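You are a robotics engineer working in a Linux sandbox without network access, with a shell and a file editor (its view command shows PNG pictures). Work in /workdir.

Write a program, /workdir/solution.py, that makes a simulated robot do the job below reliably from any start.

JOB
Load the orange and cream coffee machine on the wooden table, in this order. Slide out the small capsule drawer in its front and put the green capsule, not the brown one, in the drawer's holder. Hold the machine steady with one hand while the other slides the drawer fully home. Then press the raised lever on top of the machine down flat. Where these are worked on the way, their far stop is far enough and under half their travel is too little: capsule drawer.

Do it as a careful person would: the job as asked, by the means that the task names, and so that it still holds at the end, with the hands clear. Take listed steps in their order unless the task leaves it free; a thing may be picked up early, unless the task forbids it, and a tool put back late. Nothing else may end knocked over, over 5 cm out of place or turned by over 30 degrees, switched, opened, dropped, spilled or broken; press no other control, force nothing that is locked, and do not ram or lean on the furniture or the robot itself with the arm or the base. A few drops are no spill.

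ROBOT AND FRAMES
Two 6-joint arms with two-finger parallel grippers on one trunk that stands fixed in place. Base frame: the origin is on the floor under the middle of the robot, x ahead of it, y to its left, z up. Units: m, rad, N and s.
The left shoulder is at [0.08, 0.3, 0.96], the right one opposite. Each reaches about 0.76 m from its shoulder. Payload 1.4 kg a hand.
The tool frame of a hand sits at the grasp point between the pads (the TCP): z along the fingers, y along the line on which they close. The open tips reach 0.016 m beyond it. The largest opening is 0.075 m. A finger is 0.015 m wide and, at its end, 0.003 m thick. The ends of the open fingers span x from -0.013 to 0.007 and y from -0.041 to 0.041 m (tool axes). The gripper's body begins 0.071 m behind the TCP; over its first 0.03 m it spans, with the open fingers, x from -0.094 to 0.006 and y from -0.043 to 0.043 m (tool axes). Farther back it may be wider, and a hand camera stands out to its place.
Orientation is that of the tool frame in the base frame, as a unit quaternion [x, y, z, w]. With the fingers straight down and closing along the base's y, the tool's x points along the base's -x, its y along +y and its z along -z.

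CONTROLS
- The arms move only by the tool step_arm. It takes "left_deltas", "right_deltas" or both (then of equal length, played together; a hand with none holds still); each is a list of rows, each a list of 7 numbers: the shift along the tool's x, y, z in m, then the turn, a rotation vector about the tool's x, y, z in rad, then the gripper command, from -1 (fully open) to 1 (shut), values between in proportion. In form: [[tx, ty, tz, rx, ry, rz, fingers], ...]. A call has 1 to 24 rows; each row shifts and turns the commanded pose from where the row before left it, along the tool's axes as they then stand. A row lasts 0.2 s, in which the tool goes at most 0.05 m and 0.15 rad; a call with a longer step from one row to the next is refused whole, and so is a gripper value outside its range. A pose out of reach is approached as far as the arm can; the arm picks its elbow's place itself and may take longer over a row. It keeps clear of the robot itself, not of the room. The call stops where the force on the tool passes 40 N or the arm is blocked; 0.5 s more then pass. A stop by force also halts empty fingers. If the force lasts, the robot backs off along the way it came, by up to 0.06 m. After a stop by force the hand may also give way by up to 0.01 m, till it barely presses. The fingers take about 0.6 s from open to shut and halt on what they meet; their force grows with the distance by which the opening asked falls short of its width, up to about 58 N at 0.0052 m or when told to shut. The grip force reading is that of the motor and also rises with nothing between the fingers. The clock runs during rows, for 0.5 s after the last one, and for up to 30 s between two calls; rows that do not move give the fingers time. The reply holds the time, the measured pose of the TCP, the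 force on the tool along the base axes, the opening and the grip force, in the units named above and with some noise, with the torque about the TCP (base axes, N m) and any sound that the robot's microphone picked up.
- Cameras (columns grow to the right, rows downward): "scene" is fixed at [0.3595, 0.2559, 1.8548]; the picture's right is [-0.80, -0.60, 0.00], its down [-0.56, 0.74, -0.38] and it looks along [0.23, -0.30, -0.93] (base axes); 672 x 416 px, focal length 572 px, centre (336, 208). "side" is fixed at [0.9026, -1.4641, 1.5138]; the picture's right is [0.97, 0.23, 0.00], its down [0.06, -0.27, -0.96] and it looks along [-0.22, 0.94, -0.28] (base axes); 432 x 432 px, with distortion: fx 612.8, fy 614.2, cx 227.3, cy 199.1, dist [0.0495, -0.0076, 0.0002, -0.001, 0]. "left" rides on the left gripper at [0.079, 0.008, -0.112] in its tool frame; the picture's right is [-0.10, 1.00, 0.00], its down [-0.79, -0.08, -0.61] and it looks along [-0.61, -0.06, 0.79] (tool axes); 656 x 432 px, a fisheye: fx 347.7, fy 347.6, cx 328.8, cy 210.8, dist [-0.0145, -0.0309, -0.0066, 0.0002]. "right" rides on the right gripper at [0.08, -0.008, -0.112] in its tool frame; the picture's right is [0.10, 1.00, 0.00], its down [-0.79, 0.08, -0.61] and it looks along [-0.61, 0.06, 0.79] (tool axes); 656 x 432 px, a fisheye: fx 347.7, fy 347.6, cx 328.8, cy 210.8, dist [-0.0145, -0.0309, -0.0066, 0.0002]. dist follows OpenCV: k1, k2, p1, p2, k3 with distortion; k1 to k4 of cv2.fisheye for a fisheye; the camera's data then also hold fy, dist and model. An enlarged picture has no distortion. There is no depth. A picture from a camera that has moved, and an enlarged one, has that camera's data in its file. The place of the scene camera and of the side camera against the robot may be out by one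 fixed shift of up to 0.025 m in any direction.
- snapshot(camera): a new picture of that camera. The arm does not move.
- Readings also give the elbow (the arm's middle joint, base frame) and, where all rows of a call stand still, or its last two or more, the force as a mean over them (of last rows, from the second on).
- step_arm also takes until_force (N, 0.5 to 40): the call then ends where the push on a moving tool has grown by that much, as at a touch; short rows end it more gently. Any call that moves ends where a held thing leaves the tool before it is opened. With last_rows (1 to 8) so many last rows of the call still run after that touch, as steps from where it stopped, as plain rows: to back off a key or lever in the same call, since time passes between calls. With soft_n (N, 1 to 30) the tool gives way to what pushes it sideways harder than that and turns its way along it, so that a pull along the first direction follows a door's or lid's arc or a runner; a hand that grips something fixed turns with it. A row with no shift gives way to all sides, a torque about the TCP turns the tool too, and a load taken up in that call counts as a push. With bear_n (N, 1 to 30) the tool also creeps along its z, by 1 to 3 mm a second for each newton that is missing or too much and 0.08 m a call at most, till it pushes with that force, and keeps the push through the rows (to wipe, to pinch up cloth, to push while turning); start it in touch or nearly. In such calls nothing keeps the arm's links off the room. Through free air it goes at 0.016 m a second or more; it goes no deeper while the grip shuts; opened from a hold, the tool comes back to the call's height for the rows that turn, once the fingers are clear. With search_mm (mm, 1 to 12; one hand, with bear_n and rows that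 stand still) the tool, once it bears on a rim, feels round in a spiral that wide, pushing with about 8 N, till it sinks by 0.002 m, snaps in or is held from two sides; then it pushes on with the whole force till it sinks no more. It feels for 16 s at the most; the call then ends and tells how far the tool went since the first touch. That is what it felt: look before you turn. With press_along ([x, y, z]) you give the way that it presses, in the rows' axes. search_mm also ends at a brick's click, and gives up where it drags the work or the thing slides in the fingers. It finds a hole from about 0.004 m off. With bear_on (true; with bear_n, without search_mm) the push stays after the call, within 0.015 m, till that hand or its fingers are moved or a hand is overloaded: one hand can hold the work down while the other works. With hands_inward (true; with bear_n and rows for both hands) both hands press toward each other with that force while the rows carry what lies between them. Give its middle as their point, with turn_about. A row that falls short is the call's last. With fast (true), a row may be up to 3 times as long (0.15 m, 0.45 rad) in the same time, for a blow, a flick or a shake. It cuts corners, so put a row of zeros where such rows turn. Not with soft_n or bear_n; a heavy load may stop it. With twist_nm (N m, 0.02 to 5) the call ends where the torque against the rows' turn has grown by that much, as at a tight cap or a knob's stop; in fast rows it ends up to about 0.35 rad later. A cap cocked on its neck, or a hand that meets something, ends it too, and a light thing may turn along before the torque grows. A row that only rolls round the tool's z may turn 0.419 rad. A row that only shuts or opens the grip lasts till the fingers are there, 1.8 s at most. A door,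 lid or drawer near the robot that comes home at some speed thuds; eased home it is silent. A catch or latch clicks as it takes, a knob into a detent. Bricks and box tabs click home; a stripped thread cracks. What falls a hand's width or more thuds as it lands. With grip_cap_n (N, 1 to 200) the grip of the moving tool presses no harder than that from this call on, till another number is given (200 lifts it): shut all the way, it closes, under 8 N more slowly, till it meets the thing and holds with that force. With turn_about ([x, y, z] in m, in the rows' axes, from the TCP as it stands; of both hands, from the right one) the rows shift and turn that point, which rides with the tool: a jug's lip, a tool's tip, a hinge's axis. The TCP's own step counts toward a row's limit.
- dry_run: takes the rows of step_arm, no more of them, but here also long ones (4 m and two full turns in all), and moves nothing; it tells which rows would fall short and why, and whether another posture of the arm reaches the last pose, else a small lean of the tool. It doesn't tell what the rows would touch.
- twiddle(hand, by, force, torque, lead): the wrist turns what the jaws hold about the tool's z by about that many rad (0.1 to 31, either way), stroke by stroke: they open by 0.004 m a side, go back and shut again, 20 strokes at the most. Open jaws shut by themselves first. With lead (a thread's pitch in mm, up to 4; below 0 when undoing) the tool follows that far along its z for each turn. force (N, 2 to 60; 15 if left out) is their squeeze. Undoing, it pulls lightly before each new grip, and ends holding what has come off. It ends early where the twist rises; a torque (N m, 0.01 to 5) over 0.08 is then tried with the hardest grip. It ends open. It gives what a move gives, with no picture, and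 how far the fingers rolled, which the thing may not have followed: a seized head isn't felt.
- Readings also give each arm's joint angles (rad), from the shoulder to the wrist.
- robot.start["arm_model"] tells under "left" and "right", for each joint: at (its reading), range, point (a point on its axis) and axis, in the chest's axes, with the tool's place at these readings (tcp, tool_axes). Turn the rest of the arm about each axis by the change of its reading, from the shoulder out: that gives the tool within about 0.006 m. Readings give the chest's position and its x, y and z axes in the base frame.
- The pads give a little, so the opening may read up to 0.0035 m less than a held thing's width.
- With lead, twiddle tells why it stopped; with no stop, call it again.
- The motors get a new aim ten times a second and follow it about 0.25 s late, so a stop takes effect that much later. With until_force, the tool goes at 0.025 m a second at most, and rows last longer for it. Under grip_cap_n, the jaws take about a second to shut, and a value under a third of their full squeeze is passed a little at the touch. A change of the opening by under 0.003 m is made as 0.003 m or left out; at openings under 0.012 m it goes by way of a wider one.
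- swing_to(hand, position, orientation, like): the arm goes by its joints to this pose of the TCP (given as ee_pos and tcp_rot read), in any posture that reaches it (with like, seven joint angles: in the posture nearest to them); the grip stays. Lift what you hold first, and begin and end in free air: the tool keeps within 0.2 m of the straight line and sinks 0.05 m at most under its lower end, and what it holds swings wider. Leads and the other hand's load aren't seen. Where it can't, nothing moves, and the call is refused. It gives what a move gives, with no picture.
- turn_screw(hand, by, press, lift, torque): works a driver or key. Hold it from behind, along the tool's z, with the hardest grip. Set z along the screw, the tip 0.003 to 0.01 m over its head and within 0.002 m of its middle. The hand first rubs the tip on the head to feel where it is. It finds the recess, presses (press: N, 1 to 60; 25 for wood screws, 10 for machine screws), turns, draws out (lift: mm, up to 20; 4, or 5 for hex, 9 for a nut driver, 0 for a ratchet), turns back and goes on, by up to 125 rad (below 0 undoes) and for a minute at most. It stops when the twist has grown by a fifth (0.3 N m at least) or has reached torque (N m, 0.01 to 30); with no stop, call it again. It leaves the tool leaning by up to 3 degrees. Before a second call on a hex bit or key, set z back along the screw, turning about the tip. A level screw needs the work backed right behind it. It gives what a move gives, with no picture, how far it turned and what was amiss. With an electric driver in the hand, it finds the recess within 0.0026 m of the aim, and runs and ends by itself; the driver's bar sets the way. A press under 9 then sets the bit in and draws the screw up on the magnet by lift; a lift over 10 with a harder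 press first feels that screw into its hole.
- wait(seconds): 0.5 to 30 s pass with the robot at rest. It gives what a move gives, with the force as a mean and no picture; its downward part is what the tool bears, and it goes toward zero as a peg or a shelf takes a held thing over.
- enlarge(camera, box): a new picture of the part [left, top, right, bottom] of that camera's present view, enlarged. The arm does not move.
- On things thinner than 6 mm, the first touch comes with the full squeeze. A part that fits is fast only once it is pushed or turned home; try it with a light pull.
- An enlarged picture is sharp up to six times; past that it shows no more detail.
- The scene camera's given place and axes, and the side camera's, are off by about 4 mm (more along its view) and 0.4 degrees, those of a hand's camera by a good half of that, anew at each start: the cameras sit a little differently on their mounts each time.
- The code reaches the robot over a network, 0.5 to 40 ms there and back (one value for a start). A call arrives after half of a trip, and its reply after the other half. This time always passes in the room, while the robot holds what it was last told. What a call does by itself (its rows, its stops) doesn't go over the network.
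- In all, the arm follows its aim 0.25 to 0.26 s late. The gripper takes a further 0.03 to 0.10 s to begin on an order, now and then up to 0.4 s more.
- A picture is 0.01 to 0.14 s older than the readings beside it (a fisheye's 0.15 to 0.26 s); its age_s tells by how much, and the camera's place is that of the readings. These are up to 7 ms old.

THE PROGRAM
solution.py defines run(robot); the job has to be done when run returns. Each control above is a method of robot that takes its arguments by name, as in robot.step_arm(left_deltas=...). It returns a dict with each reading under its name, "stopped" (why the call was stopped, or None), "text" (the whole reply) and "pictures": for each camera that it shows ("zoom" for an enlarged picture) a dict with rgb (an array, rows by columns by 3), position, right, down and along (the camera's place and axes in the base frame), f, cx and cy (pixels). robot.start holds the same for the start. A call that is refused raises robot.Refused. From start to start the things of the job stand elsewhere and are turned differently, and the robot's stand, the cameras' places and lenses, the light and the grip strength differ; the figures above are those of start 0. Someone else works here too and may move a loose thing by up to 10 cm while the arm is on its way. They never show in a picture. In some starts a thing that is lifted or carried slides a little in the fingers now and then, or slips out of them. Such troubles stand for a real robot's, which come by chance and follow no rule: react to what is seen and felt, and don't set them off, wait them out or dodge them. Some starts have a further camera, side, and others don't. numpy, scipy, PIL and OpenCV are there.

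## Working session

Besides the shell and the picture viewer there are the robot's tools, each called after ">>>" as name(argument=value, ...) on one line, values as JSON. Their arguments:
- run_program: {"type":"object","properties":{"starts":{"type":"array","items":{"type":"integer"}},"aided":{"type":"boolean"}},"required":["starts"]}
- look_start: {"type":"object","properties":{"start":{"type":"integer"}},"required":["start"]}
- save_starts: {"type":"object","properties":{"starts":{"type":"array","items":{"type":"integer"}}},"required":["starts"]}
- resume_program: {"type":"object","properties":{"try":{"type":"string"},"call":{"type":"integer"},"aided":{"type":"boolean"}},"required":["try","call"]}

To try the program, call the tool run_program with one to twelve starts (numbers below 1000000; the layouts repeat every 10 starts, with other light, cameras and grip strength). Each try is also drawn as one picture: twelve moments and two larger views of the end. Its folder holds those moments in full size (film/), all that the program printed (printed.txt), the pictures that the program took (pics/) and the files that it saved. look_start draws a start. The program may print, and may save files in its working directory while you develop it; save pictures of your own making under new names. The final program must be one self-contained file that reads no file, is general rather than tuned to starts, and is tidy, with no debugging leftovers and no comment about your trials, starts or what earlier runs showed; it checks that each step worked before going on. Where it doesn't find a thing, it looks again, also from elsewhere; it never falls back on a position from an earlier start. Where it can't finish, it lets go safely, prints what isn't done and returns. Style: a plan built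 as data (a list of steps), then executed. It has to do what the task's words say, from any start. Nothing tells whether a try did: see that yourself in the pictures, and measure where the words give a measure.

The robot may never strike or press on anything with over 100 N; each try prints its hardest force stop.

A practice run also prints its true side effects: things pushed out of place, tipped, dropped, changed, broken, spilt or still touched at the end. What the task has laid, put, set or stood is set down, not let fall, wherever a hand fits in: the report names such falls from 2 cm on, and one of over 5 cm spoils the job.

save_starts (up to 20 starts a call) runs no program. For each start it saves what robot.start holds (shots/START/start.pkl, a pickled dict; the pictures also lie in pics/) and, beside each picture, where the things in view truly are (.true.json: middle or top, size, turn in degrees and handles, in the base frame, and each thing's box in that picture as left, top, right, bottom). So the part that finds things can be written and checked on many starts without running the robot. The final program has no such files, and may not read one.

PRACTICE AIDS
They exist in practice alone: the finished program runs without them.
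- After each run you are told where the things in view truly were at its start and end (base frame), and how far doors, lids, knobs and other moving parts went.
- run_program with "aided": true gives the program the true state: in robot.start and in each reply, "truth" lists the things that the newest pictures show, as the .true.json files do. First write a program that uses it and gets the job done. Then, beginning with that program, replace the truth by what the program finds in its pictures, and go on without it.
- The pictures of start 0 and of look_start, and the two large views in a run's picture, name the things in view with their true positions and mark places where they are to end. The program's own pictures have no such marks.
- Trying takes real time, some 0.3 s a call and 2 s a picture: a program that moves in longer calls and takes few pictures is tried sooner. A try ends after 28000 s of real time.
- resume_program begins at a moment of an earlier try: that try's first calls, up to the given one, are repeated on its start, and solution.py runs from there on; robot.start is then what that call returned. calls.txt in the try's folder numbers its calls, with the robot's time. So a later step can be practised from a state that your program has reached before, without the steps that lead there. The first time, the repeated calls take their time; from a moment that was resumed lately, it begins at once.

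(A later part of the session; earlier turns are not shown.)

View /workdir/view/a.png

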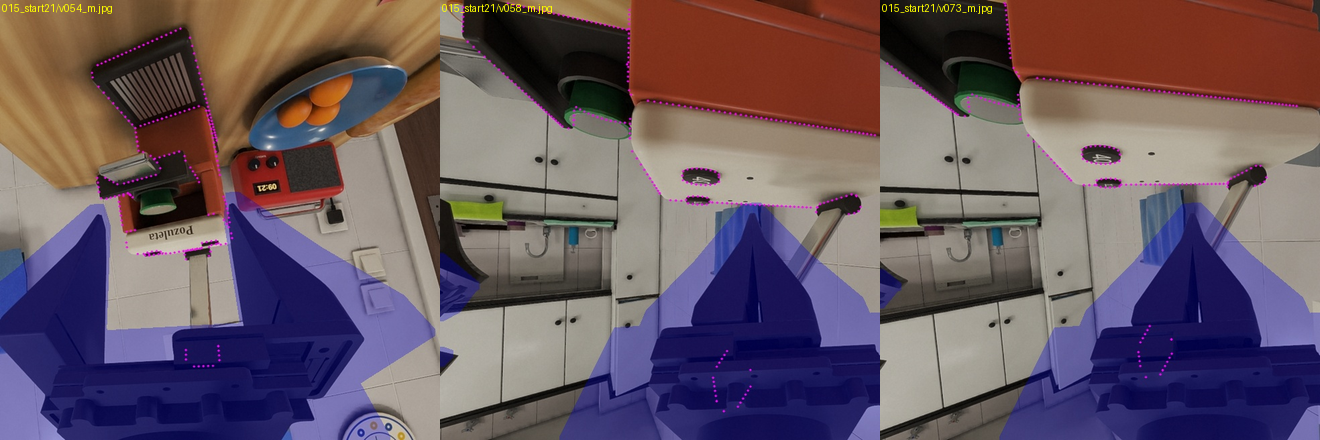

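```bash
cd /workdir && ls -la src dev runs | head -100 && cat src/a_shapes.py src/b_vision.py
```

```text
dev:
total 112
drwxr-xr-x 2 agent agent  4096 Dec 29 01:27 .
drwxr-xr-x 9 agent agent  4096 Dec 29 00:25 ..
-rw-r--r-- 1 agent agent  1434 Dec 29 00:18 G.json
-rw-r--r-- 1 agent agent  1956 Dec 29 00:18 an.py
-rw-r--r-- 1 agent agent  2433 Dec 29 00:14 base.py
-rw-r--r-- 1 agent agent  3573 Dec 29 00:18 bundle.py
-rw-r--r-- 1 agent agent  5960 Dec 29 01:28 dbg.py
-rw-r--r-- 1 agent agent  1400 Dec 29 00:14 exp.py
-rw-r--r-- 1 agent agent  1678 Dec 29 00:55 exp1.py
-rw-r--r-- 1 agent agent    80 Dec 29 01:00 exp2.py
-rw-r--r-- 1 agent agent 10645 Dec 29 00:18 fit.py
-rw-r--r-- 1 agent agent  1844 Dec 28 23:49 kin.py
-rw-r--r-- 1 agent agent   528 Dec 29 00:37 m.py
-rw-r--r-- 1 agent agent   146 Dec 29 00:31 mk.sh
-rw-r--r-- 1 agent agent   439 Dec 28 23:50 mont.py
-rw-r--r-- 1 agent agent  1472 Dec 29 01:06 off.py
-rw-r--r-- 1 agent agent   661 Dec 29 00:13 ov.py
-rw-r--r-- 1 agent agent   929 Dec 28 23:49 reach.py
-rw-r--r-- 1 agent agent   392 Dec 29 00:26 t1.py
-rw-r--r-- 1 agent agent   882 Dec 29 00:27 t2.py
-rw-r--r-- 1 agent agent   467 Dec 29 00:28 t3.py
-rw-r--r-- 1 agent agent   794 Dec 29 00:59 t4.py
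-rw-r--r-- 1 agent agent   695 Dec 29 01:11 t5.py
-rw-r--r-- 1 agent agent  1223 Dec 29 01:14 t6.py
-rw-r--r-- 1 agent agent   957 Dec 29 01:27 t7.py

runs:
total 104
drwxr-xr-x 26 agent agent 4096 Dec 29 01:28 .
drwxr-xr-x  9 agent agent 4096 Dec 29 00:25 ..
drwxr-xr-x  4 agent agent 4096 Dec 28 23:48 002_start0
drwxr-xr-x  4 agent agent 4096 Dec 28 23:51 003_start1
drwxr-xr-x  4 agent agent 4096 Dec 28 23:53 004_start1
drwxr-xr-x  4 agent agent 4096 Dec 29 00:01 005_start6
drwxr-xr-x  4 agent agent 4096 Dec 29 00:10 006_start2
drwxr-xr-x  4 agent agent 4096 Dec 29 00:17 007_start13
drwxr-xr-x  4 agent agent 4096 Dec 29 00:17 007_start29
drwxr-xr-x  4 agent agent 4096 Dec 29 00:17 007_start6
drwxr-xr-x  4 agent agent 4096 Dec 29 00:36 008_start2
drwxr-xr-x  4 agent agent 4096 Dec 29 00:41 009_start0
drwxr-xr-x  4 agent agent 4096 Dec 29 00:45 009_start8
drwxr-xr-x  4 agent agent 4096 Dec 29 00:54 010_start7
drwxr-xr-x  4 agent agent 4096 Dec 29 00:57 011_start7
drwxr-xr-x  4 agent agent 4096 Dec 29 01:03 012_start8
drwxr-xr-x  4 agent agent 4096 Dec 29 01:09 013_start0
drwxr-xr-x  4 agent agent 4096 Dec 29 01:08 013_start14
drwxr-xr-x  4 agent agent 4096 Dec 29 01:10 013_start3
drwxr-xr-x  4 agent agent 4096 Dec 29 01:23 014_start0
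drwxr-xr-x  4 agent agent 4096 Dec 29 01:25 014_start14
drwxr-xr-x  4 agent agent 4096 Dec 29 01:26 014_start3
drwxr-xr-x  4 agent agent 4096 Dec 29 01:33 015_start0
drwxr-xr-x  4 agent agent 4096 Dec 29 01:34 015_start21
drwxr-xr-x  4 agent agent 4096 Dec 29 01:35 015_start35
drwxr-xr-x  4 agent agent 4096 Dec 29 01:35 015_start46

src:
total 76
drwxr-xr-x 2 agent agent  4096 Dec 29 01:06 .
drwxr-xr-x 9 agent agent  4096 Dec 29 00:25 ..
-rw-r--r-- 1 agent agent  7318 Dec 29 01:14 a_shapes.py
-rw-r--r-- 1 agent agent  9383 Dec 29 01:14 b_vision.py
-rw-r--r-- 1 agent agent  7252 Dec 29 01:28 c_arm.py
-rw-r--r-- 1 agent agent 12254 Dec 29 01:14 d_world.py
-rw-r--r-- 1 agent agent  3629 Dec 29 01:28 e_planner.py
-rw-r--r-- 1 agent agent 20348 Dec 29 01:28 f_job.py
-rw-r--r-- 1 agent agent  1570 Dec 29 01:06 g_plan.py
"""Load the capsule coffee machine: drawer out, green capsule in, drawer home, lever down.

The machine and the capsule are found by fitting solid models to the edges in the pictures.
The fits of the machine also calibrate the arms, so moves are planned in true coordinates.
The job is the list of steps in PLAN at the end of this file.

Poses are 4 x 4 matrices. The machine's frame lies on the table under its middle, with x out
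of its front and z up. The capsule's frame lies in its middle, with z toward its foil lid.
"""
import itertools
from collections import Counter, namedtuple

import cv2
import numpy as np
from scipy.ndimage import map_coordinates, maximum_filter
from scipy.spatial import cKDTree

inv = np.linalg.inv
norm = np.linalg.norm
rad = np.radians
UP = np.array([0.0, 0.0, 1.0])
SIDES = ("left", "right")


class Trouble(Exception):
    """A step has not worked; the message says what was seen or felt."""


def require(condition, complaint):
    if not condition:
        raise Trouble(complaint)


# ---------------------------------------------------------------- poses

def pose(position=(0, 0, 0), turn=(0, 0, 0)):
    matrix = np.eye(4)
    matrix[:3, :3] = cv2.Rodrigues(np.array(turn, float))[0]
    matrix[:3, 3] = position
    return matrix


def pose_from_axes(position, axes):
    u, _, vt = np.linalg.svd(np.array(axes, float).T)
    matrix = pose(position)
    matrix[:3, :3] = u @ vt
    return matrix


def turn_of(matrix):
    return cv2.Rodrigues(np.ascontiguousarray(matrix[:3, :3]))[0].ravel()


def apply(matrix, points):
    return np.asarray(points) @ matrix[:3, :3].T + matrix[:3, 3]


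def nudged(matrix, change):
    """The pose shifted by change[:3] and turned by change[3:] about its own origin."""
    result = pose(turn=change[3:]) @ matrix
    result[:3, 3] = matrix[:3, 3] + change[:3]
    return result


def difference(start, end):
    """The change that nudges one pose to another."""
    return np.r_[end[:3, 3] - start[:3, 3], turn_of(end[:3, :3] @ start[:3, :3].T)]


def line(start, end, shift, turn):
    """Poses from start (left out) to end, in steps of at most this shift and turn."""
    change = difference(start, end)
    count = max(1, int(np.ceil(max(norm(change[:3]) / shift, norm(change[3:]) / turn))))
    return [nudged(start, change * (k + 1) / count) for k in range(count)]


def raised(matrix, height):
    return pose(height * UP) @ matrix


def backed(matrix, distance):
    return matrix @ pose((0, 0, -distance))


def hand_pose(position, heading, tilt):
    """A tool pose whose fingers lean by tilt from straight down toward heading."""
    return pose(position, heading * UP) @ pose(turn=(0, np.pi - tilt, 0))


def wrapped(angle):
    return (angle + np.pi) % (2 * np.pi) - np.pi


# ---------------------------------------------------------------- shapes

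# A convex solid: the hull of its corners, grown by its rounding. Parts of one group move together.
Part = namedtuple("Part", "group paint low high corners rounding")


def block(xs, ys, zs):
    return np.array(list(itertools.product(xs, ys, zs)), float)


def box(group, paint, xs, ys, zs, rounding=0.0):
    low, high = np.sort([xs, ys, zs], axis=1).T
    return Part(group, paint, low, high, block(*zip(low + rounding, high - rounding)), rounding)


def drum(group, paint, centre, ends, radii, axis=2):
    angles = np.linspace(0, 2 * np.pi, 32, endpoint=False)
    circle = np.c_[np.cos(angles), np.sin(angles)]
    corners = np.vstack([np.insert(centre + radius * circle, axis, end, axis=1)
                         for end, radius in zip(ends, np.broadcast_to(radii, 2))])
    return Part(group, paint, corners.min(0), corners.max(0), corners, 0.0)


BODY, DRAWER, LEVER, LOOSE = range(4)
TRAVEL = 0.072
RAISED = rad(54.5)
TOP = 0.2433
PIVOT = (-0.0274, 0.0, 0.252)
TAB = np.array([0.160, 0.0, 0.178])      # in the drawer's frame
HOLDER = np.array([0.091, 0.0, 0.174])   # the holder's floor, in the drawer's frame
BUTTONS = [(0.0925, -0.039), (0.0925, 0.039)]
KNOB = box(LEVER, "dark", (0.150, 0.1806), (-0.022, 0.022), (-0.005, 0.011), 0.006)
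MACHINE = [
    box(BODY, "dark", (-0.152, 0.152), (-0.064, 0.064), (0.0, 0.0215), 0.006),
    box(BODY, "orange", (-0.050, 0.0306), (-0.0613, 0.0613), (0.022, 0.160), 0.006),
    box(BODY, "orange", (-0.050, 0.1278), (-0.0627, 0.0627), (0.1504, 0.167), 0.004),
    box(BODY, "orange", (-0.050, 0.1278), (-0.0627, -0.045), (0.167, 0.2135), 0.004),
    box(BODY, "orange", (-0.050, 0.1278), (0.045, 0.0627), (0.167, 0.2135), 0.004),
    box(BODY, "vague", (-0.045, 0.116), (-0.047, 0.047), (0.167, 0.2135)),
    box(BODY, "vague", (-0.155, -0.055), (-0.060, 0.060), (0.022, 0.235)),
    box(BODY, "vague", (0.070, 0.100), (-0.012, 0.012), (0.130, 0.150)),
    box(BODY, "cream", (-0.0452, 0.1276), (-0.062, 0.062), (0.2135, TOP), 0.008),
    *[drum(BODY, "dark", centre, (TOP, 0.247), 0.0107) for centre in BUTTONS],
    box(DRAWER, "dark", (0.1296, 0.1376), (-0.044, 0.044), (0.1664, 0.190), 0.002),
    box(DRAWER, "steel", (0.1376, 0.171), (-0.0222, 0.0222), (0.1732, 0.183), 0.003),
    box(DRAWER, "dark", (0.045, 0.1296), (-0.0418, 0.0418), (0.167, 0.1713), 0.001),
    drum(DRAWER, "dark", HOLDER[:2], (0.1713, 0.187), 0.0265),
    drum(LEVER, "dark", (0.0, 0.0), (-0.0217, 0.0217), 0.0076, axis=1),
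    box(LEVER, "vague", (0.0, 0.150), (-0.017, 0.017), (-0.005, 0.005), 0.002),
    KNOB,
]

HALF_HEIGHT = 0.0145
RIM = 0.0195
CAPSULE = [
    drum(LOOSE, "green", (0.0, 0.0), (-HALF_HEIGHT, 0.0115), (0.015, 0.018)),
    drum(LOOSE, "green", (0.0, 0.0), (0.0115, HALF_HEIGHT), RIM),
    drum(LOOSE, "foil", (0.0, 0.0), (HALF_HEIGHT, HALF_HEIGHT + 0.0002), 0.017),
]

FULL_OPENING = 0.075
TRUNK = box(0, "dark", (-0.15, 0.17), (-0.42, 0.42), (-0.20, -0.07))   # about the chest


def finger_hulls(opening):
    """Convex pieces of the fingers and their rail, in the tool's frame."""
    tip = block((0.006, -0.010), (0.0, 0.004), (0.016,))
    middle = np.array([(0.006, 0.0, -0.035), (0.006, 0.026, -0.035), (-0.040, 0.0, -0.035)])
    root = np.array([(0.006, 0.0, -0.072), (0.006, 0.040, -0.060), (0.006, 0.040, -0.072),
                     (-0.094, 0.0, -0.066), (-0.094, 0.020, -0.066)])
    fingers = [(np.vstack(piece) + (0, opening / 2, 0)) * (1, sign, 1)
               for piece in ((tip, middle), (middle, root)) for sign in (-1, 1)]
    return fingers + [block((-0.094, 0.008), (-0.048, 0.048), (-0.100, -0.068))]


WRIST_HULLS = [block((-0.085, -0.005), (-0.035, 0.035), (-0.17, -0.10)),
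               block((-0.095, 0.000), (-0.040, 0.040), (-0.27, -0.17)),
               block((0.065, 0.100), (-0.020, 0.020), (-0.135, -0.105)),
               block((0.000, 0.070), (-0.008, 0.008), (-0.128, -0.112))]


def skin(hulls):
    """Points spread over convex pieces, for clearance tests."""
    points = list(hulls)
    for hull in hulls:
        first, second = [hull[index] for index in np.triu_indices(len(hull), 1)]
        points += [first + share * (second - first) for share in (0.25, 0.5, 0.75)]
    return np.vstack(points)


def distance_to(part, points):
    """Signed distance from the nearest of these points to the part's bounding box."""
    outside = np.maximum(part.low - points, points - part.high)
    return (norm(np.maximum(outside, 0), axis=1) + np.minimum(outside.max(1), 0)).min()


# ---------------------------------------------------------------- fitting models to pictures

BRIGHT, RED, PALE, GREEN = range(4)
# The colour map in which an edge shows, and its sign, by (paint inside, paint outside).
CONTRASTS = [("green", None, GREEN, 1), (None, "green", GREEN, -1),
             ("orange", None, RED, 1), (None, "orange", RED, -1),
             ("dark", None, BRIGHT, -1), (None, "dark", BRIGHT, 1),
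             ("cream", "none", PALE, 1), ("foil", "none", PALE, 1)]

Outline = namedtuple("Outline", "group point pixel normal channel sign")
Fit = namedtuple("Fit", "value spread matches share")


def camera_pose(picture):
    return pose_from_axes(picture["position"], [picture[key] for key in ("right", "down", "along")])


class View:
    """An undistorted picture as colour maps, with the pixels that no arm hides."""

    def __init__(self, picture):
        self.focal = picture["f"]
        self.centre = np.array([picture["cx"], picture["cy"]]) - 0.5
        logs = np.log(cv2.GaussianBlur(picture["rgb"].astype(np.float32), (0, 0), 0.8) + 25)
        red, green, blue = np.moveaxis(logs, 2, 0)
        self.maps = np.stack([logs.max(2), 1.5 * (red - green), 1.5 * (blue - red) + 0.5 * green,
                              2.0 * (green - np.maximum(red, blue))])
        self.free = np.ones(red.shape, bool)
        self.size = np.array(red.shape[::-1])
        self.blurred = {}

    def project(self, points):
        return self.centre + self.focal * points[..., :2] / np.maximum(points[..., 2:], 1e-3)

    def rays(self, pixels):
        return np.c_[(pixels - self.centre) / self.focal, np.ones(len(pixels))]

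    def index(self, pixels):
        whole = np.clip(np.rint(pixels).astype(int), 0, self.size - 1)
        return whole[..., 1], whole[..., 0]

    def sample(self, channel, pixels):
        channel = np.broadcast_to(channel, pixels.shape[:-1])
        return map_coordinates(self.maps, [channel, pixels[..., 1], pixels[..., 0]], order=1, mode="nearest")

    def cover(self, hulls):
        """The pixels that these convex pieces, given in the camera's frame, cover."""
        mask = np.zeros(self.free.shape, np.uint8)
        for hull in hulls:
            if hull[:, 2].min() > 0.002:
                cv2.fillConvexPoly(mask, cv2.convexHull(np.rint(self.project(hull)).astype(np.int32)), 1)
        return mask

    def hide(self, hulls):
        reach = 2 * int(0.015 * self.focal) + 1
        self.free &= cv2.dilate(self.cover(hulls), np.ones((reach, reach), np.uint8)) == 0


def silhouette(view, part, frame, gap=7.0):
    """Points along a part's outline and their outward normals, and the planes that bound it."""
    corners = apply(frame, part.corners)
    start = corners[cv2.convexHull(view.project(corners).astype(np.float32), returnPoints=False)[:, 0]]
    end = np.roll(start, -1, axis=0)
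    planes = np.cross(start, end)
    planes *= -np.sign(planes @ corners.mean(0))[:, None] / (norm(planes, axis=1)[:, None] + 1e-12)
    ends = np.r_[0, np.cumsum(norm(view.project(end) - view.project(start), axis=1))]
    along = np.arange(gap / 2, min(ends[-1], 6000), gap)
    edge = np.searchsorted(ends, along) - 1
    share = ((along - ends[edge]) / (ends[edge + 1] - ends[edge]))[:, None]
    points = start[edge] * (1 - share) + end[edge] * share + part.rounding * planes[edge]
    return points, planes[edge], planes


class Drawing:
    """A model as a view would show it, with its groups at these poses in the camera's frame."""

    def __init__(self, view, parts, frames):
        self.view, self.parts = view, parts
        self.eyes = np.array([inv(frame) for frame in frames])
        self.paints = np.array([part.paint for part in parts] + ["none"])
        self.points, self.normals, self.bounds = zip(*[silhouette(view, part, frames[part.group]) for part in parts])

    def seen_at(self, pixels):
        """The index of the nearest part at each pixel, -1 for none."""
        rays = self.view.rays(pixels)
        depth, who = np.full(len(rays), np.inf), np.full(len(rays), -1)
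        for k, (part, planes) in enumerate(zip(self.parts, self.bounds)):
            eye = self.eyes[part.group]
            slabs = (np.array([part.low, part.high]) - eye[:3, 3])[:, None] / (rays @ eye[:3, :3].T + 1e-12)
            enter, leave = slabs.min(0).max(1), slabs.max(0).min(1)
            hit = (0 < enter) & (enter < np.minimum(leave, depth))
            hit &= (rays @ planes.T).max(1) * enter < part.rounding + 1e-5
            depth[hit], who[hit] = enter[hit], k
        return who

    def outline(self, groups):
        """Points on the visible edges of these groups."""
        owner = np.repeat(np.arange(len(self.parts)), [len(points) for points in self.points])
        group = np.array([part.group for part in self.parts])[owner]
        points, normal = np.vstack(self.points), np.vstack(self.normals)[:, :2]
        pixel = self.view.project(points)
        keep = np.isin(group, groups) & (points[:, 2] > 0.01) & ((pixel > 4) & (pixel < self.view.size - 5)).all(1)
        owner, group, points, pixel = owner[keep], group[keep], points[keep], pixel[keep]
        normal = normal[keep] / norm(normal[keep], axis=1)[:, None]
        inside, outside = self.paints[owner], self.paints[self.seen_at(pixel + 3 * normal)]
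        channel, sign = np.zeros(len(owner), int), np.zeros(len(owner))
        for near, far, colour, way in CONTRASTS[::-1]:
            match = ((inside == near) | (near is None)) & ((outside == far) | (far is None))
            channel[match], sign[match] = colour, way
        keep = (sign != 0) & (inside != outside) & (inside != "vague") & ((outside != "vague") | (inside == "green"))
        keep &= self.seen_at(pixel - 3 * normal) == owner
        local = np.einsum("nij,nj->ni", self.eyes[group, :3], np.c_[points, np.ones(len(points))])
        return Outline(*[field[keep] for field in (group, local, pixel, normal, channel, sign)])


def contrast(view, edges, shifts, blur):
    """How well the picture agrees with each edge point, for each shift of the outline."""
    if blur not in view.blurred:
        view.blurred[blur] = np.stack([cv2.GaussianBlur(m, (0, 0), blur) for m in view.maps])
    inner, outer = [view.index((edges.pixel + way * 2.4 * blur * edges.normal)[:, None] + shifts) for way in (-1, 1)]
    channel = edges.channel[:, None]
    step = view.blurred[blur][(channel, *inner)] - view.blurred[blur][(channel, *outer)]
    return np.clip(edges.sign[:, None] * step, -0.5, 0.5) * (view.free[inner] & view.free[outer])


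def best_shift(view, edges, reach):
    """The shift of the whole outline, in pixels, that suits the picture best."""
    steps = np.arange(-reach, reach + 1, 4)
    shifts = np.stack(np.meshgrid(steps, steps), -1).reshape(-1, 2)
    return shifts[contrast(view, edges, shifts, 2.5).sum(0).argmax()]


def nearest_edges(view, edges, reach):
    """For each edge point, the way along its normal to the picture's edge, and a weight for it."""
    steps = np.arange(-reach - 2, reach + 2.1)
    profile = view.sample(edges.channel[:, None], edges.pixel[:, None] + steps[:, None] * edges.normal[:, None])
    slope, steps = (profile[:, :-2] - profile[:, 2:]) * edges.sign[:, None], steps[1:-1]
    best = (slope * np.exp(-0.5 * (steps / reach) ** 2))[:, 1:-1].argmax(1) + 1
    before, peak, after = [slope[np.arange(len(best)), best + k] for k in (-1, 0, 1)]
    way = steps[best] + np.clip(0.5 * (before - after) / np.minimum(before - 2 * peak + after, -1e-6), -1, 1)
    free = view.free[view.index(edges.pixel + way[:, None] * edges.normal)]
    return way, np.clip((peak - 0.06) / 0.12, 0, 1) * (free & (peak >= before) & (peak >= after))


def fit(view, parts, groups, model, prior, spread, search=0, guess=None, reaches=(16, 11, 8, 6, 4, 3, 3)):
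    """Update a Gaussian belief so that these groups, posed by model(value), lie on the picture's edges."""
    value, stiffness = (prior if guess is None else guess).copy(), inv(spread)
    for reach in [None] * bool(search) + list(reaches):
        edges = Drawing(view, parts, model(value)).outline(groups)
        if len(edges.pixel) < 10:
            return Fit(prior, spread, 0, 0.0)

        def across(trial):
            frames = np.array(model(trial))[edges.group]
            pixel = view.project(np.einsum("nij,nj->ni", frames[:, :3, :3], edges.point) + frames[:, :3, 3])
            return ((pixel - edges.pixel) * edges.normal).sum(1)

        slopes = np.stack([across(value + 1e-5 * unit) / 1e-5 for unit in np.eye(len(value))], 1)
        if reach is None:
            way, trust, scale = edges.normal @ best_shift(view, edges, search), np.full(len(slopes), 1e-3), np.inf
        else:
            (way, trust), scale = nearest_edges(view, edges, reach), reach / 4
            trust = trust * min(1.0, 1 / scale ** 2) / 4
        change = np.zeros(len(value))
        for _ in range(8):
            weight = trust / (1 + ((way - slopes @ change) / scale) ** 2) ** 2
            information = slopes.T @ (slopes * weight[:, None]) + stiffness
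            change = np.linalg.solve(information, slopes.T @ (weight * way) + stiffness @ (prior - value))
        value += change
    matches = int(((np.abs(way - slopes @ change) < 1.0) & (trust > 0.05)).sum())
    return Fit(value, inv(information), matches, matches / max(1, view.free[view.index(edges.pixel)].sum()))
```

```bash
cd /workdir && cat src/c_arm.py src/d_world.py
```

```text
# ---------------------------------------------------------------- arms

JOINTS = [0, 1, 3, 4, 5, 6]
FRICTION_LAG = np.array([3.5, 11.0, 8.0, 7.0, 6.0, 6.0]) * 1e-3   # rad by which a joint trails its command
STIFFNESS = np.array([80.0, 80.0, 80.0, 10.0, 10.0, 10.0])        # N m per rad of a joint's command
MOST_STRAIN = 0.17   # rad that a push may put a joint's command ahead; with much more the arm counts as blocked
NO_PUSH = np.zeros(3)


class Arm:
    """One arm: kinematics, readings and moves, in coordinates corrected by the world's belief."""

    def __init__(self, world, side):
        self.world, self.side = world, side
        model = world.robot.start["arm_model"][side]
        self.rest, self.limits = [np.array(model[key])[JOINTS] for key in ("at", "range")]
        self.pivots = apply(world.chest, np.array(model["point"])[JOINTS])
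        axes = np.array(model["axis"])[JOINTS] @ world.chest[:3, :3].T
        self.axes = axes / norm(axes, axis=1)[:, None]
        self.rest_tool = world.chest @ pose_from_axes(model["tcp"], model["tool_axes"])
        self.read(world.robot.start)
        self.aim, self.lag, self.grip = self.tool_at(self.reading), np.zeros(6), -1.0
        self.outward = np.sign(self.pivots[0, 1])
        self.home = hand_pose(self.pivots[1] + (0.27, 0, 0.04), 0.0, rad(35))
        self.lookout = hand_pose(self.pivots[1] + (0.30, 0, 0.25), -self.outward * rad(45), rad(20))
        self.mount = inv(self.tool_at(self.reading)) @ camera_pose(world.robot.start["pictures"][side])

    def read(self, reply):
        self.reading = np.array(reply[f"{self.side}_joint angles"])[JOINTS]
        self.opening = reply[f"{self.side}_width"]
        self.force = np.array(reply.get(f"{self.side}_mean force", reply[f"{self.side}_wrist_force"]))

    def links(self, joints):
        frames = [np.eye(4)]
        for pivot, axis, angle in zip(self.pivots, self.axes, joints - self.rest):
            turn = pose(turn=axis * angle)
            turn[:3, 3] = pivot - turn[:3, :3] @ pivot
            frames.append(frames[-1] @ turn)
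        return np.array(frames)

    def tool_at(self, joints):
        return self.links(joints)[-1] @ self.rest_tool

    def pivots_at(self, links):
        return np.einsum("nij,nj->ni", links[:-1, :3, :3], self.pivots) + links[:-1, :3, 3]

    @property
    def other(self):
        return self.world.arms[SIDES[self.side == SIDES[0]]]

    @property
    def joints(self):
        return self.reading + self.world.value[ERRORS[self.side]]

    @property
    def tool(self):
        return self.tool_at(self.joints)

    def bearing(self, point):
        """The heading from the shoulder to a point."""
        return np.arctan2(*(point[:2] - self.pivots[0, :2])[::-1])

    def slopes(self, links):
        """The tool's shift and turn per rad of each joint."""
        axes = np.einsum("nij,nj->ni", links[:-1, :3, :3], self.axes)
        return np.c_[np.cross(axes, (links[-1] @ self.rest_tool)[:3, 3] - self.pivots_at(links)), axes]

    def solve(self, goal, joints):
        """Joint angles near the given ones that put the tool at goal, or None."""
        weights = (1, 1, 1, 0.3, 0.3, 0.3)
        for _ in range(40):
            links = self.links(joints)
            error = difference(links[-1] @ self.rest_tool, goal) * weights
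            if norm(error) < 1e-4:
                return joints
            slopes = self.slopes(links) * weights
            step = np.linalg.solve(slopes @ slopes.T + 1e-5 * np.eye(6), slopes @ error)
            joints = np.clip(joints + step * min(1.0, 0.4 / np.abs(step).max()), *self.limits.T)
        return None

    def leeway(self, joints):
        """How far the posture is from the joints' limits and from a stretched elbow, in rad."""
        upper, fore = np.diff(self.pivots_at(self.links(joints))[1:4], axis=0)
        bend = np.arccos(upper @ fore / norm(upper) / norm(fore))
        return min(bend - 0.2, *(joints - self.limits[:, 0]), *(self.limits[:, 1] - joints))

    def hulls(self, joints, opening):
        """Convex pieces of the fingers, the wrist and the forearm, in the base frame."""
        links = self.links(joints)
        hand = [apply(links[-1] @ self.rest_tool, hull) for hull in finger_hulls(opening) + WRIST_HULLS]
        star = 0.05 * np.vstack([np.eye(3), -np.eye(3)])
        pivots = self.pivots_at(links)
        return hand + [np.vstack([pivots[k] + star, pivots[k + 1] + star]) for k in (2, 3)]

    def rows(self, goals, shift, turn, push):
        """Rows through these true poses, overshot by the joints' lag and by what gives the push (N)."""
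        rows, joints = [], self.joints
        for goal in goals:
            target = self.solve(goal, joints)
            if target is None:
                raise Trouble(f"the {self.side} arm does not reach where it has to go")
            self.lag = np.clip(self.lag + 3 * (target - joints), -FRICTION_LAG, FRICTION_LAG)
            joints = target
            lead = target - self.joints + self.lag + self.slopes(self.links(target))[:, :3] @ push / STIFFNESS
            if push.any():
                lead *= MOST_STRAIN / max(MOST_STRAIN, np.abs(lead).max())
            for aim in line(self.aim, self.tool_at(self.reading + lead), shift, turn):
                step = inv(self.aim) @ aim
                rows.append([*step[:3, 3], *turn_of(step), self.grip])
                self.aim = aim
            rows += self.still()
        return rows

    def play(self, rows, **options):
        for first in range(0, len(rows), 24):
            part = np.array(rows[first:first + 24], float).tolist()
            stopped = self.world.call("step_arm", **{f"{self.side}_deltas": part}, **options)["stopped"]
            if stopped:
                self.lag, self.aim = np.zeros(6), self.tool_at(self.reading)
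                raise Trouble(f"the {self.side} arm {stopped}")

    def still(self, count=1):
        return [[0, 0, 0, 0, 0, 0, self.grip]] * count

    def move(self, *goals, shift=0.03, touching=False, push=NO_PUSH):
        """Go through these poses. In free air the command is then anchored anew on the readings."""
        self.play(self.rows(goals, shift, min(0.13, 6 * shift), push))
        if not touching:
            self.aim = self.tool_at(self.reading + self.lag)

    def settle(self, goal, tolerance=0.002, shift=0.015):
        """Go to a pose nearby and correct what the soft joints leave."""
        for _ in range(4):
            self.move(goal, shift=shift)
            if norm(difference(self.tool, goal)[:3]) < tolerance:
                break

    def relax(self):
        """Take the strain out of the joints, so that the tool no longer pushes."""
        self.lag = np.zeros(6)
        self.move(self.tool, shift=0.015, touching=True)

    def open(self, opening=FULL_OPENING):
        self.grip = 1 - 2 * opening / FULL_OPENING
        for _ in range(4):
            self.play(self.still(3))
            if self.opening > opening - 0.006:
                break

    def shut(self, force):
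        self.grip = 1.0
        for _ in range(5):
            before = self.opening
            self.play(self.still(2), grip_cap_n=force)
            if abs(self.opening - before) < 0.001:
                break

# ---------------------------------------------------------------- what is known of the scene

# The belief: the machine's place and yaw, its drawer and lever, and the errors of the scene
# camera's pose and of each arm's joint readings.
PLACE, YAW, SLIDE, ANGLE = slice(0, 3), 3, 4, 5
ERRORS = {"scene": slice(6, 12), "left": slice(12, 18), "right": slice(18, 24)}
DOUBTS = np.r_[[0.03] * 3, 0.1, 0.001, 0.01, [0.012] * 3, [0.007] * 3, [0.045] * 12]
TABLE_HEIGHTS = (0.65, 0.70, 0.75, 0.80, 0.85)
CELL = 0.004
GREENISH = 0.2
# How the capsule can rest (upright, on its lid, on its side), each with the doubts about its pose.
RESTING = ([(pose(turn=(flip, 0, 0)), (0.02, 0.02, 0.006, 0.03, 0.03, 0.001)) for flip in (0, np.pi)]
           + [(pose(turn=yaw * UP) @ pose(turn=(0, rad(80), 0)), (0.02, 0.02, 0.006, 0.03, 0.03, 0.4))
              for yaw in rad(np.arange(0, 360, 45))])
GRID = np.stack(np.meshgrid(np.arange(0.15, 1.05, CELL), np.arange(-0.6, 0.6, CELL)), -1)


def machine_frames(value):
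    body = pose(value[PLACE], value[YAW] * UP)
    return [body, body @ pose((value[SLIDE], 0, 0)), body @ pose(PIVOT, (0, -value[ANGLE], 0))]


def top_template(yaw):
    """The machine's cream top with its two buttons, as seen from above, and its middle's x."""
    steps = np.arange(-30, 31) * CELL
    x, y = np.moveaxis(np.stack(np.meshgrid(steps, steps), -1) @ pose(turn=yaw * UP)[:2, :2], 2, 0)
    x = x + 0.041
    beyond = np.maximum(np.abs(x - 0.041) - 0.086, np.abs(y) - 0.062)
    template = np.where(beyond < 0, 1.0, np.where(beyond < 0.02, -1.0, 0.0))
    template[(np.abs(y) < 0.022) & (beyond < 0) & (x < 0.09)] = 0.0
    for button in BUTTONS:
        template[np.hypot(x - button[0], y - button[1]) < 0.011] = -4.0
    return (template - template.mean()).astype(np.float32), 0.041


class World:
    """The robot's senses and the belief that they feed."""

    def __init__(self, robot):
        self.robot = robot
        self.chest = pose_from_axes(robot.start["chest position"], robot.start["chest axes"])
        self.value, self.spread = np.zeros(len(DOUBTS)), np.diag(DOUBTS ** 2)
        self.value[ANGLE] = RAISED
        self.arms = {side: Arm(self, side) for side in SIDES}
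        self.last_seen = {side: arm.reading for side, arm in self.arms.items()}
        self.capsule = None
        self.clutter = []
        self.clicks = 0

    def call(self, name, **arguments):
        try:
            reply = getattr(self.robot, name)(**arguments)
        except self.robot.Refused as refusal:
            raise Trouble(f"{name} was refused: {refusal}") from refusal
        self.clicks += "heard: click" in reply["text"]
        if "left_width" in reply:
            for arm in self.arms.values():
                arm.read(reply)
        return reply

    def frame(self, group=BODY):
        return machine_frames(self.value)[group]

    def doubt(self, index, amount):
        """Allow for an unseen change of these entries of the belief."""
        extra = np.zeros(len(self.value))
        extra[index] = amount
        self.spread = self.spread + np.diag(extra ** 2)

    def view(self, camera, point=None, radius=None, fingers=True):
        """A new picture, enlarged round a point; its eye(value) is the camera's true pose."""
        lens, arm = self.robot.start["pictures"][camera], self.arms.get(camera)
        reading = arm and arm.reading

        def eye(value):
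            errors = value[ERRORS[camera]]
            return arm.tool_at(reading + errors) @ arm.mount if arm else nudged(camera_pose(lens), errors)

        size = np.array(lens["rgb"].shape[1::-1])
        corners = np.r_[0, 0, size]
        if point is not None:
            local = apply(inv(eye(self.value)), point)
            angle = np.arctan2(norm(local[:2]), local[2])
            off = lens["f"] * (angle if lens.get("model") == "fisheye" else np.tan(angle))
            half = np.clip(lens["f"] * radius / norm(local), 30, 0.465 * size.min())
            border = half + np.array([0.1 * size[0] if arm else 0, 0])
            middle = np.clip((lens["cx"], lens["cy"]) + off * local[:2] / norm(local[:2]), border, size - border)
            corners = np.r_[middle - half, middle + half]
        view = View(self.call("enlarge", camera=camera, box=[int(c) for c in corners])["pictures"]["zoom"])
        view.eye = eye
        for other in self.arms.values():
            hulls = other.hulls(other.joints, other.opening)[:5 * fingers if other is arm else None]
            view.hide([apply(inv(eye(self.value)), hull) for hull in hulls])
        return view

    def from_above(self, view, channel, height):
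        """A colour map, laid onto the level plane at this height."""
        points = apply(inv(view.eye(self.value)), np.insert(GRID, 2, height, axis=2))
        pixels = view.project(points)
        shown = (pixels > 0).all(2) & (pixels < view.size).all(2) & view.free[view.index(pixels)]
        return view.sample(channel, pixels), shown

    def fit_machine(self, view, value, spread, search, scan=None):
        """Fit the machine's model; scan = (entry, values) first tries each value for a moving part."""
        def model(trial):
            camera = inv(view.eye(trial))
            return [camera @ frame for frame in machine_frames(trial)]

        def agreement(trial):
            edges = Drawing(view, MACHINE, model(trial)).outline(groups)
            return contrast(view, edges, np.zeros((1, 2)), 1.2).sum()

        groups = (BODY, DRAWER, LEVER)
        result = fit(view, MACHINE, groups, model, value, spread, search)
        if scan is None:
            return result
        trials = np.tile(result.value, (len(scan[1]), 1))
        trials[:, scan[0]] = scan[1]
        return fit(view, MACHINE, groups, model, value, spread, guess=max(trials, key=agreement), reaches=(8, 6, 4, 3, 3))

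    def accept(self, result, matches):
        """Adopt a fit if enough of the model's edges were found in the picture."""
        good = result.share > 0.42 and result.matches > matches
        if good:
            self.value, self.spread = result.value, result.spread
        return good

    def find_machine(self, camera):
        """Search a picture for the machine's top and fit the model there; tells whether it was found."""
        view = self.view(camera)
        candidates = []
        for height in TABLE_HEIGHTS:
            image = self.from_above(view, PALE, height + TOP)[0] + self.from_above(view, BRIGHT, height + TOP)[0]
            for yaw in rad(np.arange(90, 271, 6)):
                template, middle = top_template(yaw)
                scores = cv2.matchTemplate(image, template, cv2.TM_CCOEFF_NORMED)
                row, column = np.unravel_index(scores.argmax(), scores.shape)
                place = GRID[row + 30, column + 30] - middle * np.array([np.cos(yaw), np.sin(yaw)])
                candidates.append((scores.max(), *place, height, yaw))
        self.doubt(slice(0, 4), DOUBTS[:4])
        view = self.view(camera, np.add(max(candidates)[1:4], 0.15 * UP), 0.24)
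        fits = [self.fit_machine(view, np.r_[candidate[1:], self.value[4:]], self.spread, 16)
                for candidate in sorted(candidates)[-3:]]
        best = max(fits, key=lambda result: result.matches)
        return self.accept(best, 45)

    def look_at_machine(self, camera, scan=None):
        """Refine the belief from one new picture of the machine."""
        if camera in self.arms:
            reading = self.arms[camera].reading
            self.doubt(ERRORS[camera], 0.002 + 0.015 * min(1.0, norm(reading - self.last_seen[camera])))
            self.last_seen[camera] = reading
        if scan:
            self.doubt(scan[0], np.ptp(scan[1]))
        self.doubt([0, 1, YAW, SLIDE, ANGLE], (0.002, 0.002, 0.01, 0.003, 0.01))
        view = self.view(camera, apply(self.frame(), (0.10, 0, 0.15)), 0.24)
        fits = (self.fit_machine(view, self.value, self.spread, search, scan) for search in (40, 120))
        require(any(self.accept(result, 45) for result in fits), f"the {camera} camera does not show the machine as expected")

    def look_at_knob(self, camera):
        """Refine the belief from a hand camera's picture of the lever's knob."""
        self.doubt(ERRORS[camera], 0.01)
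        self.doubt(ANGLE, 0.01)
        view = self.view(camera, apply(self.frame(LEVER), KNOB.corners.mean(0)), 0.08)
        result = self.fit_machine(view, self.value, self.spread, 60)
        require(self.accept(result, 14), f"the {camera} camera does not show the lever's knob")

    def scan_table(self):
        """Places of small things that have bare wood round them, the greenest first, and free places."""
        view = self.view("scene")
        camera = inv(view.eye(self.value))
        view.hide([apply(camera @ self.frame(part.group), part.corners) for part in MACHINE])
        height = self.value[2] + 2 * HALF_HEIGHT
        redness, shown = self.from_above(view, RED, height)
        near = norm(GRID - apply(self.frame(), (0.10, 0, 0))[:2], axis=2)
        paler = np.median(redness[shown & (near < 0.2)]) - redness
        bare = (shown & (abs(paler) < 0.14)).astype(np.float32)
        ring = (np.abs(np.hypot(*np.mgrid[-8:9, -8:9]) - 7) < 1).astype(np.float32)
        wood, seen = [cv2.filter2D(mask, -1, ring) for mask in (bare, shown.astype(np.float32))]
        thing = cv2.GaussianBlur((shown & (paler > 0.14)).astype(np.float32), (0, 0), 2.0)
        score = thing * wood / np.maximum(seen, 0.8 * ring.sum())
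        peaks = (score > 0.5) & (score == maximum_filter(score, 9)) & (near < 0.45)
        greenness = maximum_filter(self.from_above(view, GREEN, height)[0], 11)
        things = GRID[peaks][np.argsort(-(score + 2 * greenness)[peaks])][:8]
        free = (cv2.blur(bare, (27, 27)) > 0.97)[::8, ::8]
        return [np.insert(places, 2, z, axis=1) for places, z in ((things, height), (GRID[::8, ::8][free], self.value[2]))]

    def fit_capsule(self, view, guess, doubts):
        """The capsule's pose near a guess, and how well it explains the green in the picture (0 to 1)."""
        camera = inv(view.eye(self.value))
        frames = [camera @ frame for frame in machine_frames(self.value)]
        parts = CAPSULE + [part for part in MACHINE if part.group != LEVER]
        result = fit(view, parts, [LOOSE], lambda change: frames + [camera @ nudged(guess, change)],
                     np.zeros(6), np.diag(np.square(doubts)), search=32)
        found = nudged(guess, result.value)
        window = view.project(apply(camera @ found, block(*[(-0.022, 0.022)] * 3)))
        low, high = np.clip([window.min(0), window.max(0)], 0, view.size - 1)
        pixels = np.stack(np.meshgrid(*np.linspace(low, high, 70).T), -1).reshape(-1, 2)
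        pixels = pixels[view.free[view.index(pixels)]]
        drawing = Drawing(view, parts, frames + [camera @ found])
        expected, green = drawing.paints[drawing.seen_at(pixels)] == "green", view.sample(GREEN, pixels) > GREENISH
        return found, (result.share + (expected & green).sum() / max(1, (expected | green).sum())) / 2

    def look_for_capsule(self, camera, point, radius):
        """The green capsule's pose on a level support about this point, or None."""
        view = self.view(camera, point, radius)
        eye = view.eye(self.value)
        green = ((view.maps[GREEN] > GREENISH) & view.free).astype(np.uint8)
        count, labels = cv2.connectedComponents(cv2.dilate(green, np.ones((7, 7), np.uint8)))
        spots = []
        for label in range(1, count):
            middle, size = cv2.minEnclosingCircle(np.argwhere(labels == label)[:, ::-1].astype(np.float32))
            ray = eye[:3, :3] @ view.rays(np.array([middle]))[0]
            depth = (point[2] - eye[2, 3]) / ray[2]
            if 0.012 < size * depth / view.focal < 0.04 and norm(eye[:3, 3] + depth * ray - point) < 1.5 * radius:
                spots.append((green[labels == label].sum(), *(eye[:3, 3] + depth * ray)))
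        if not spots:
            return None
        guesses = [(pose(max(spots)[1:]) @ rest, doubts) for rest, doubts in RESTING]
        found, overlap = max((self.fit_capsule(view, *guess) for guess in guesses), key=lambda result: result[1])
        return found if overlap > 0.45 else None
```

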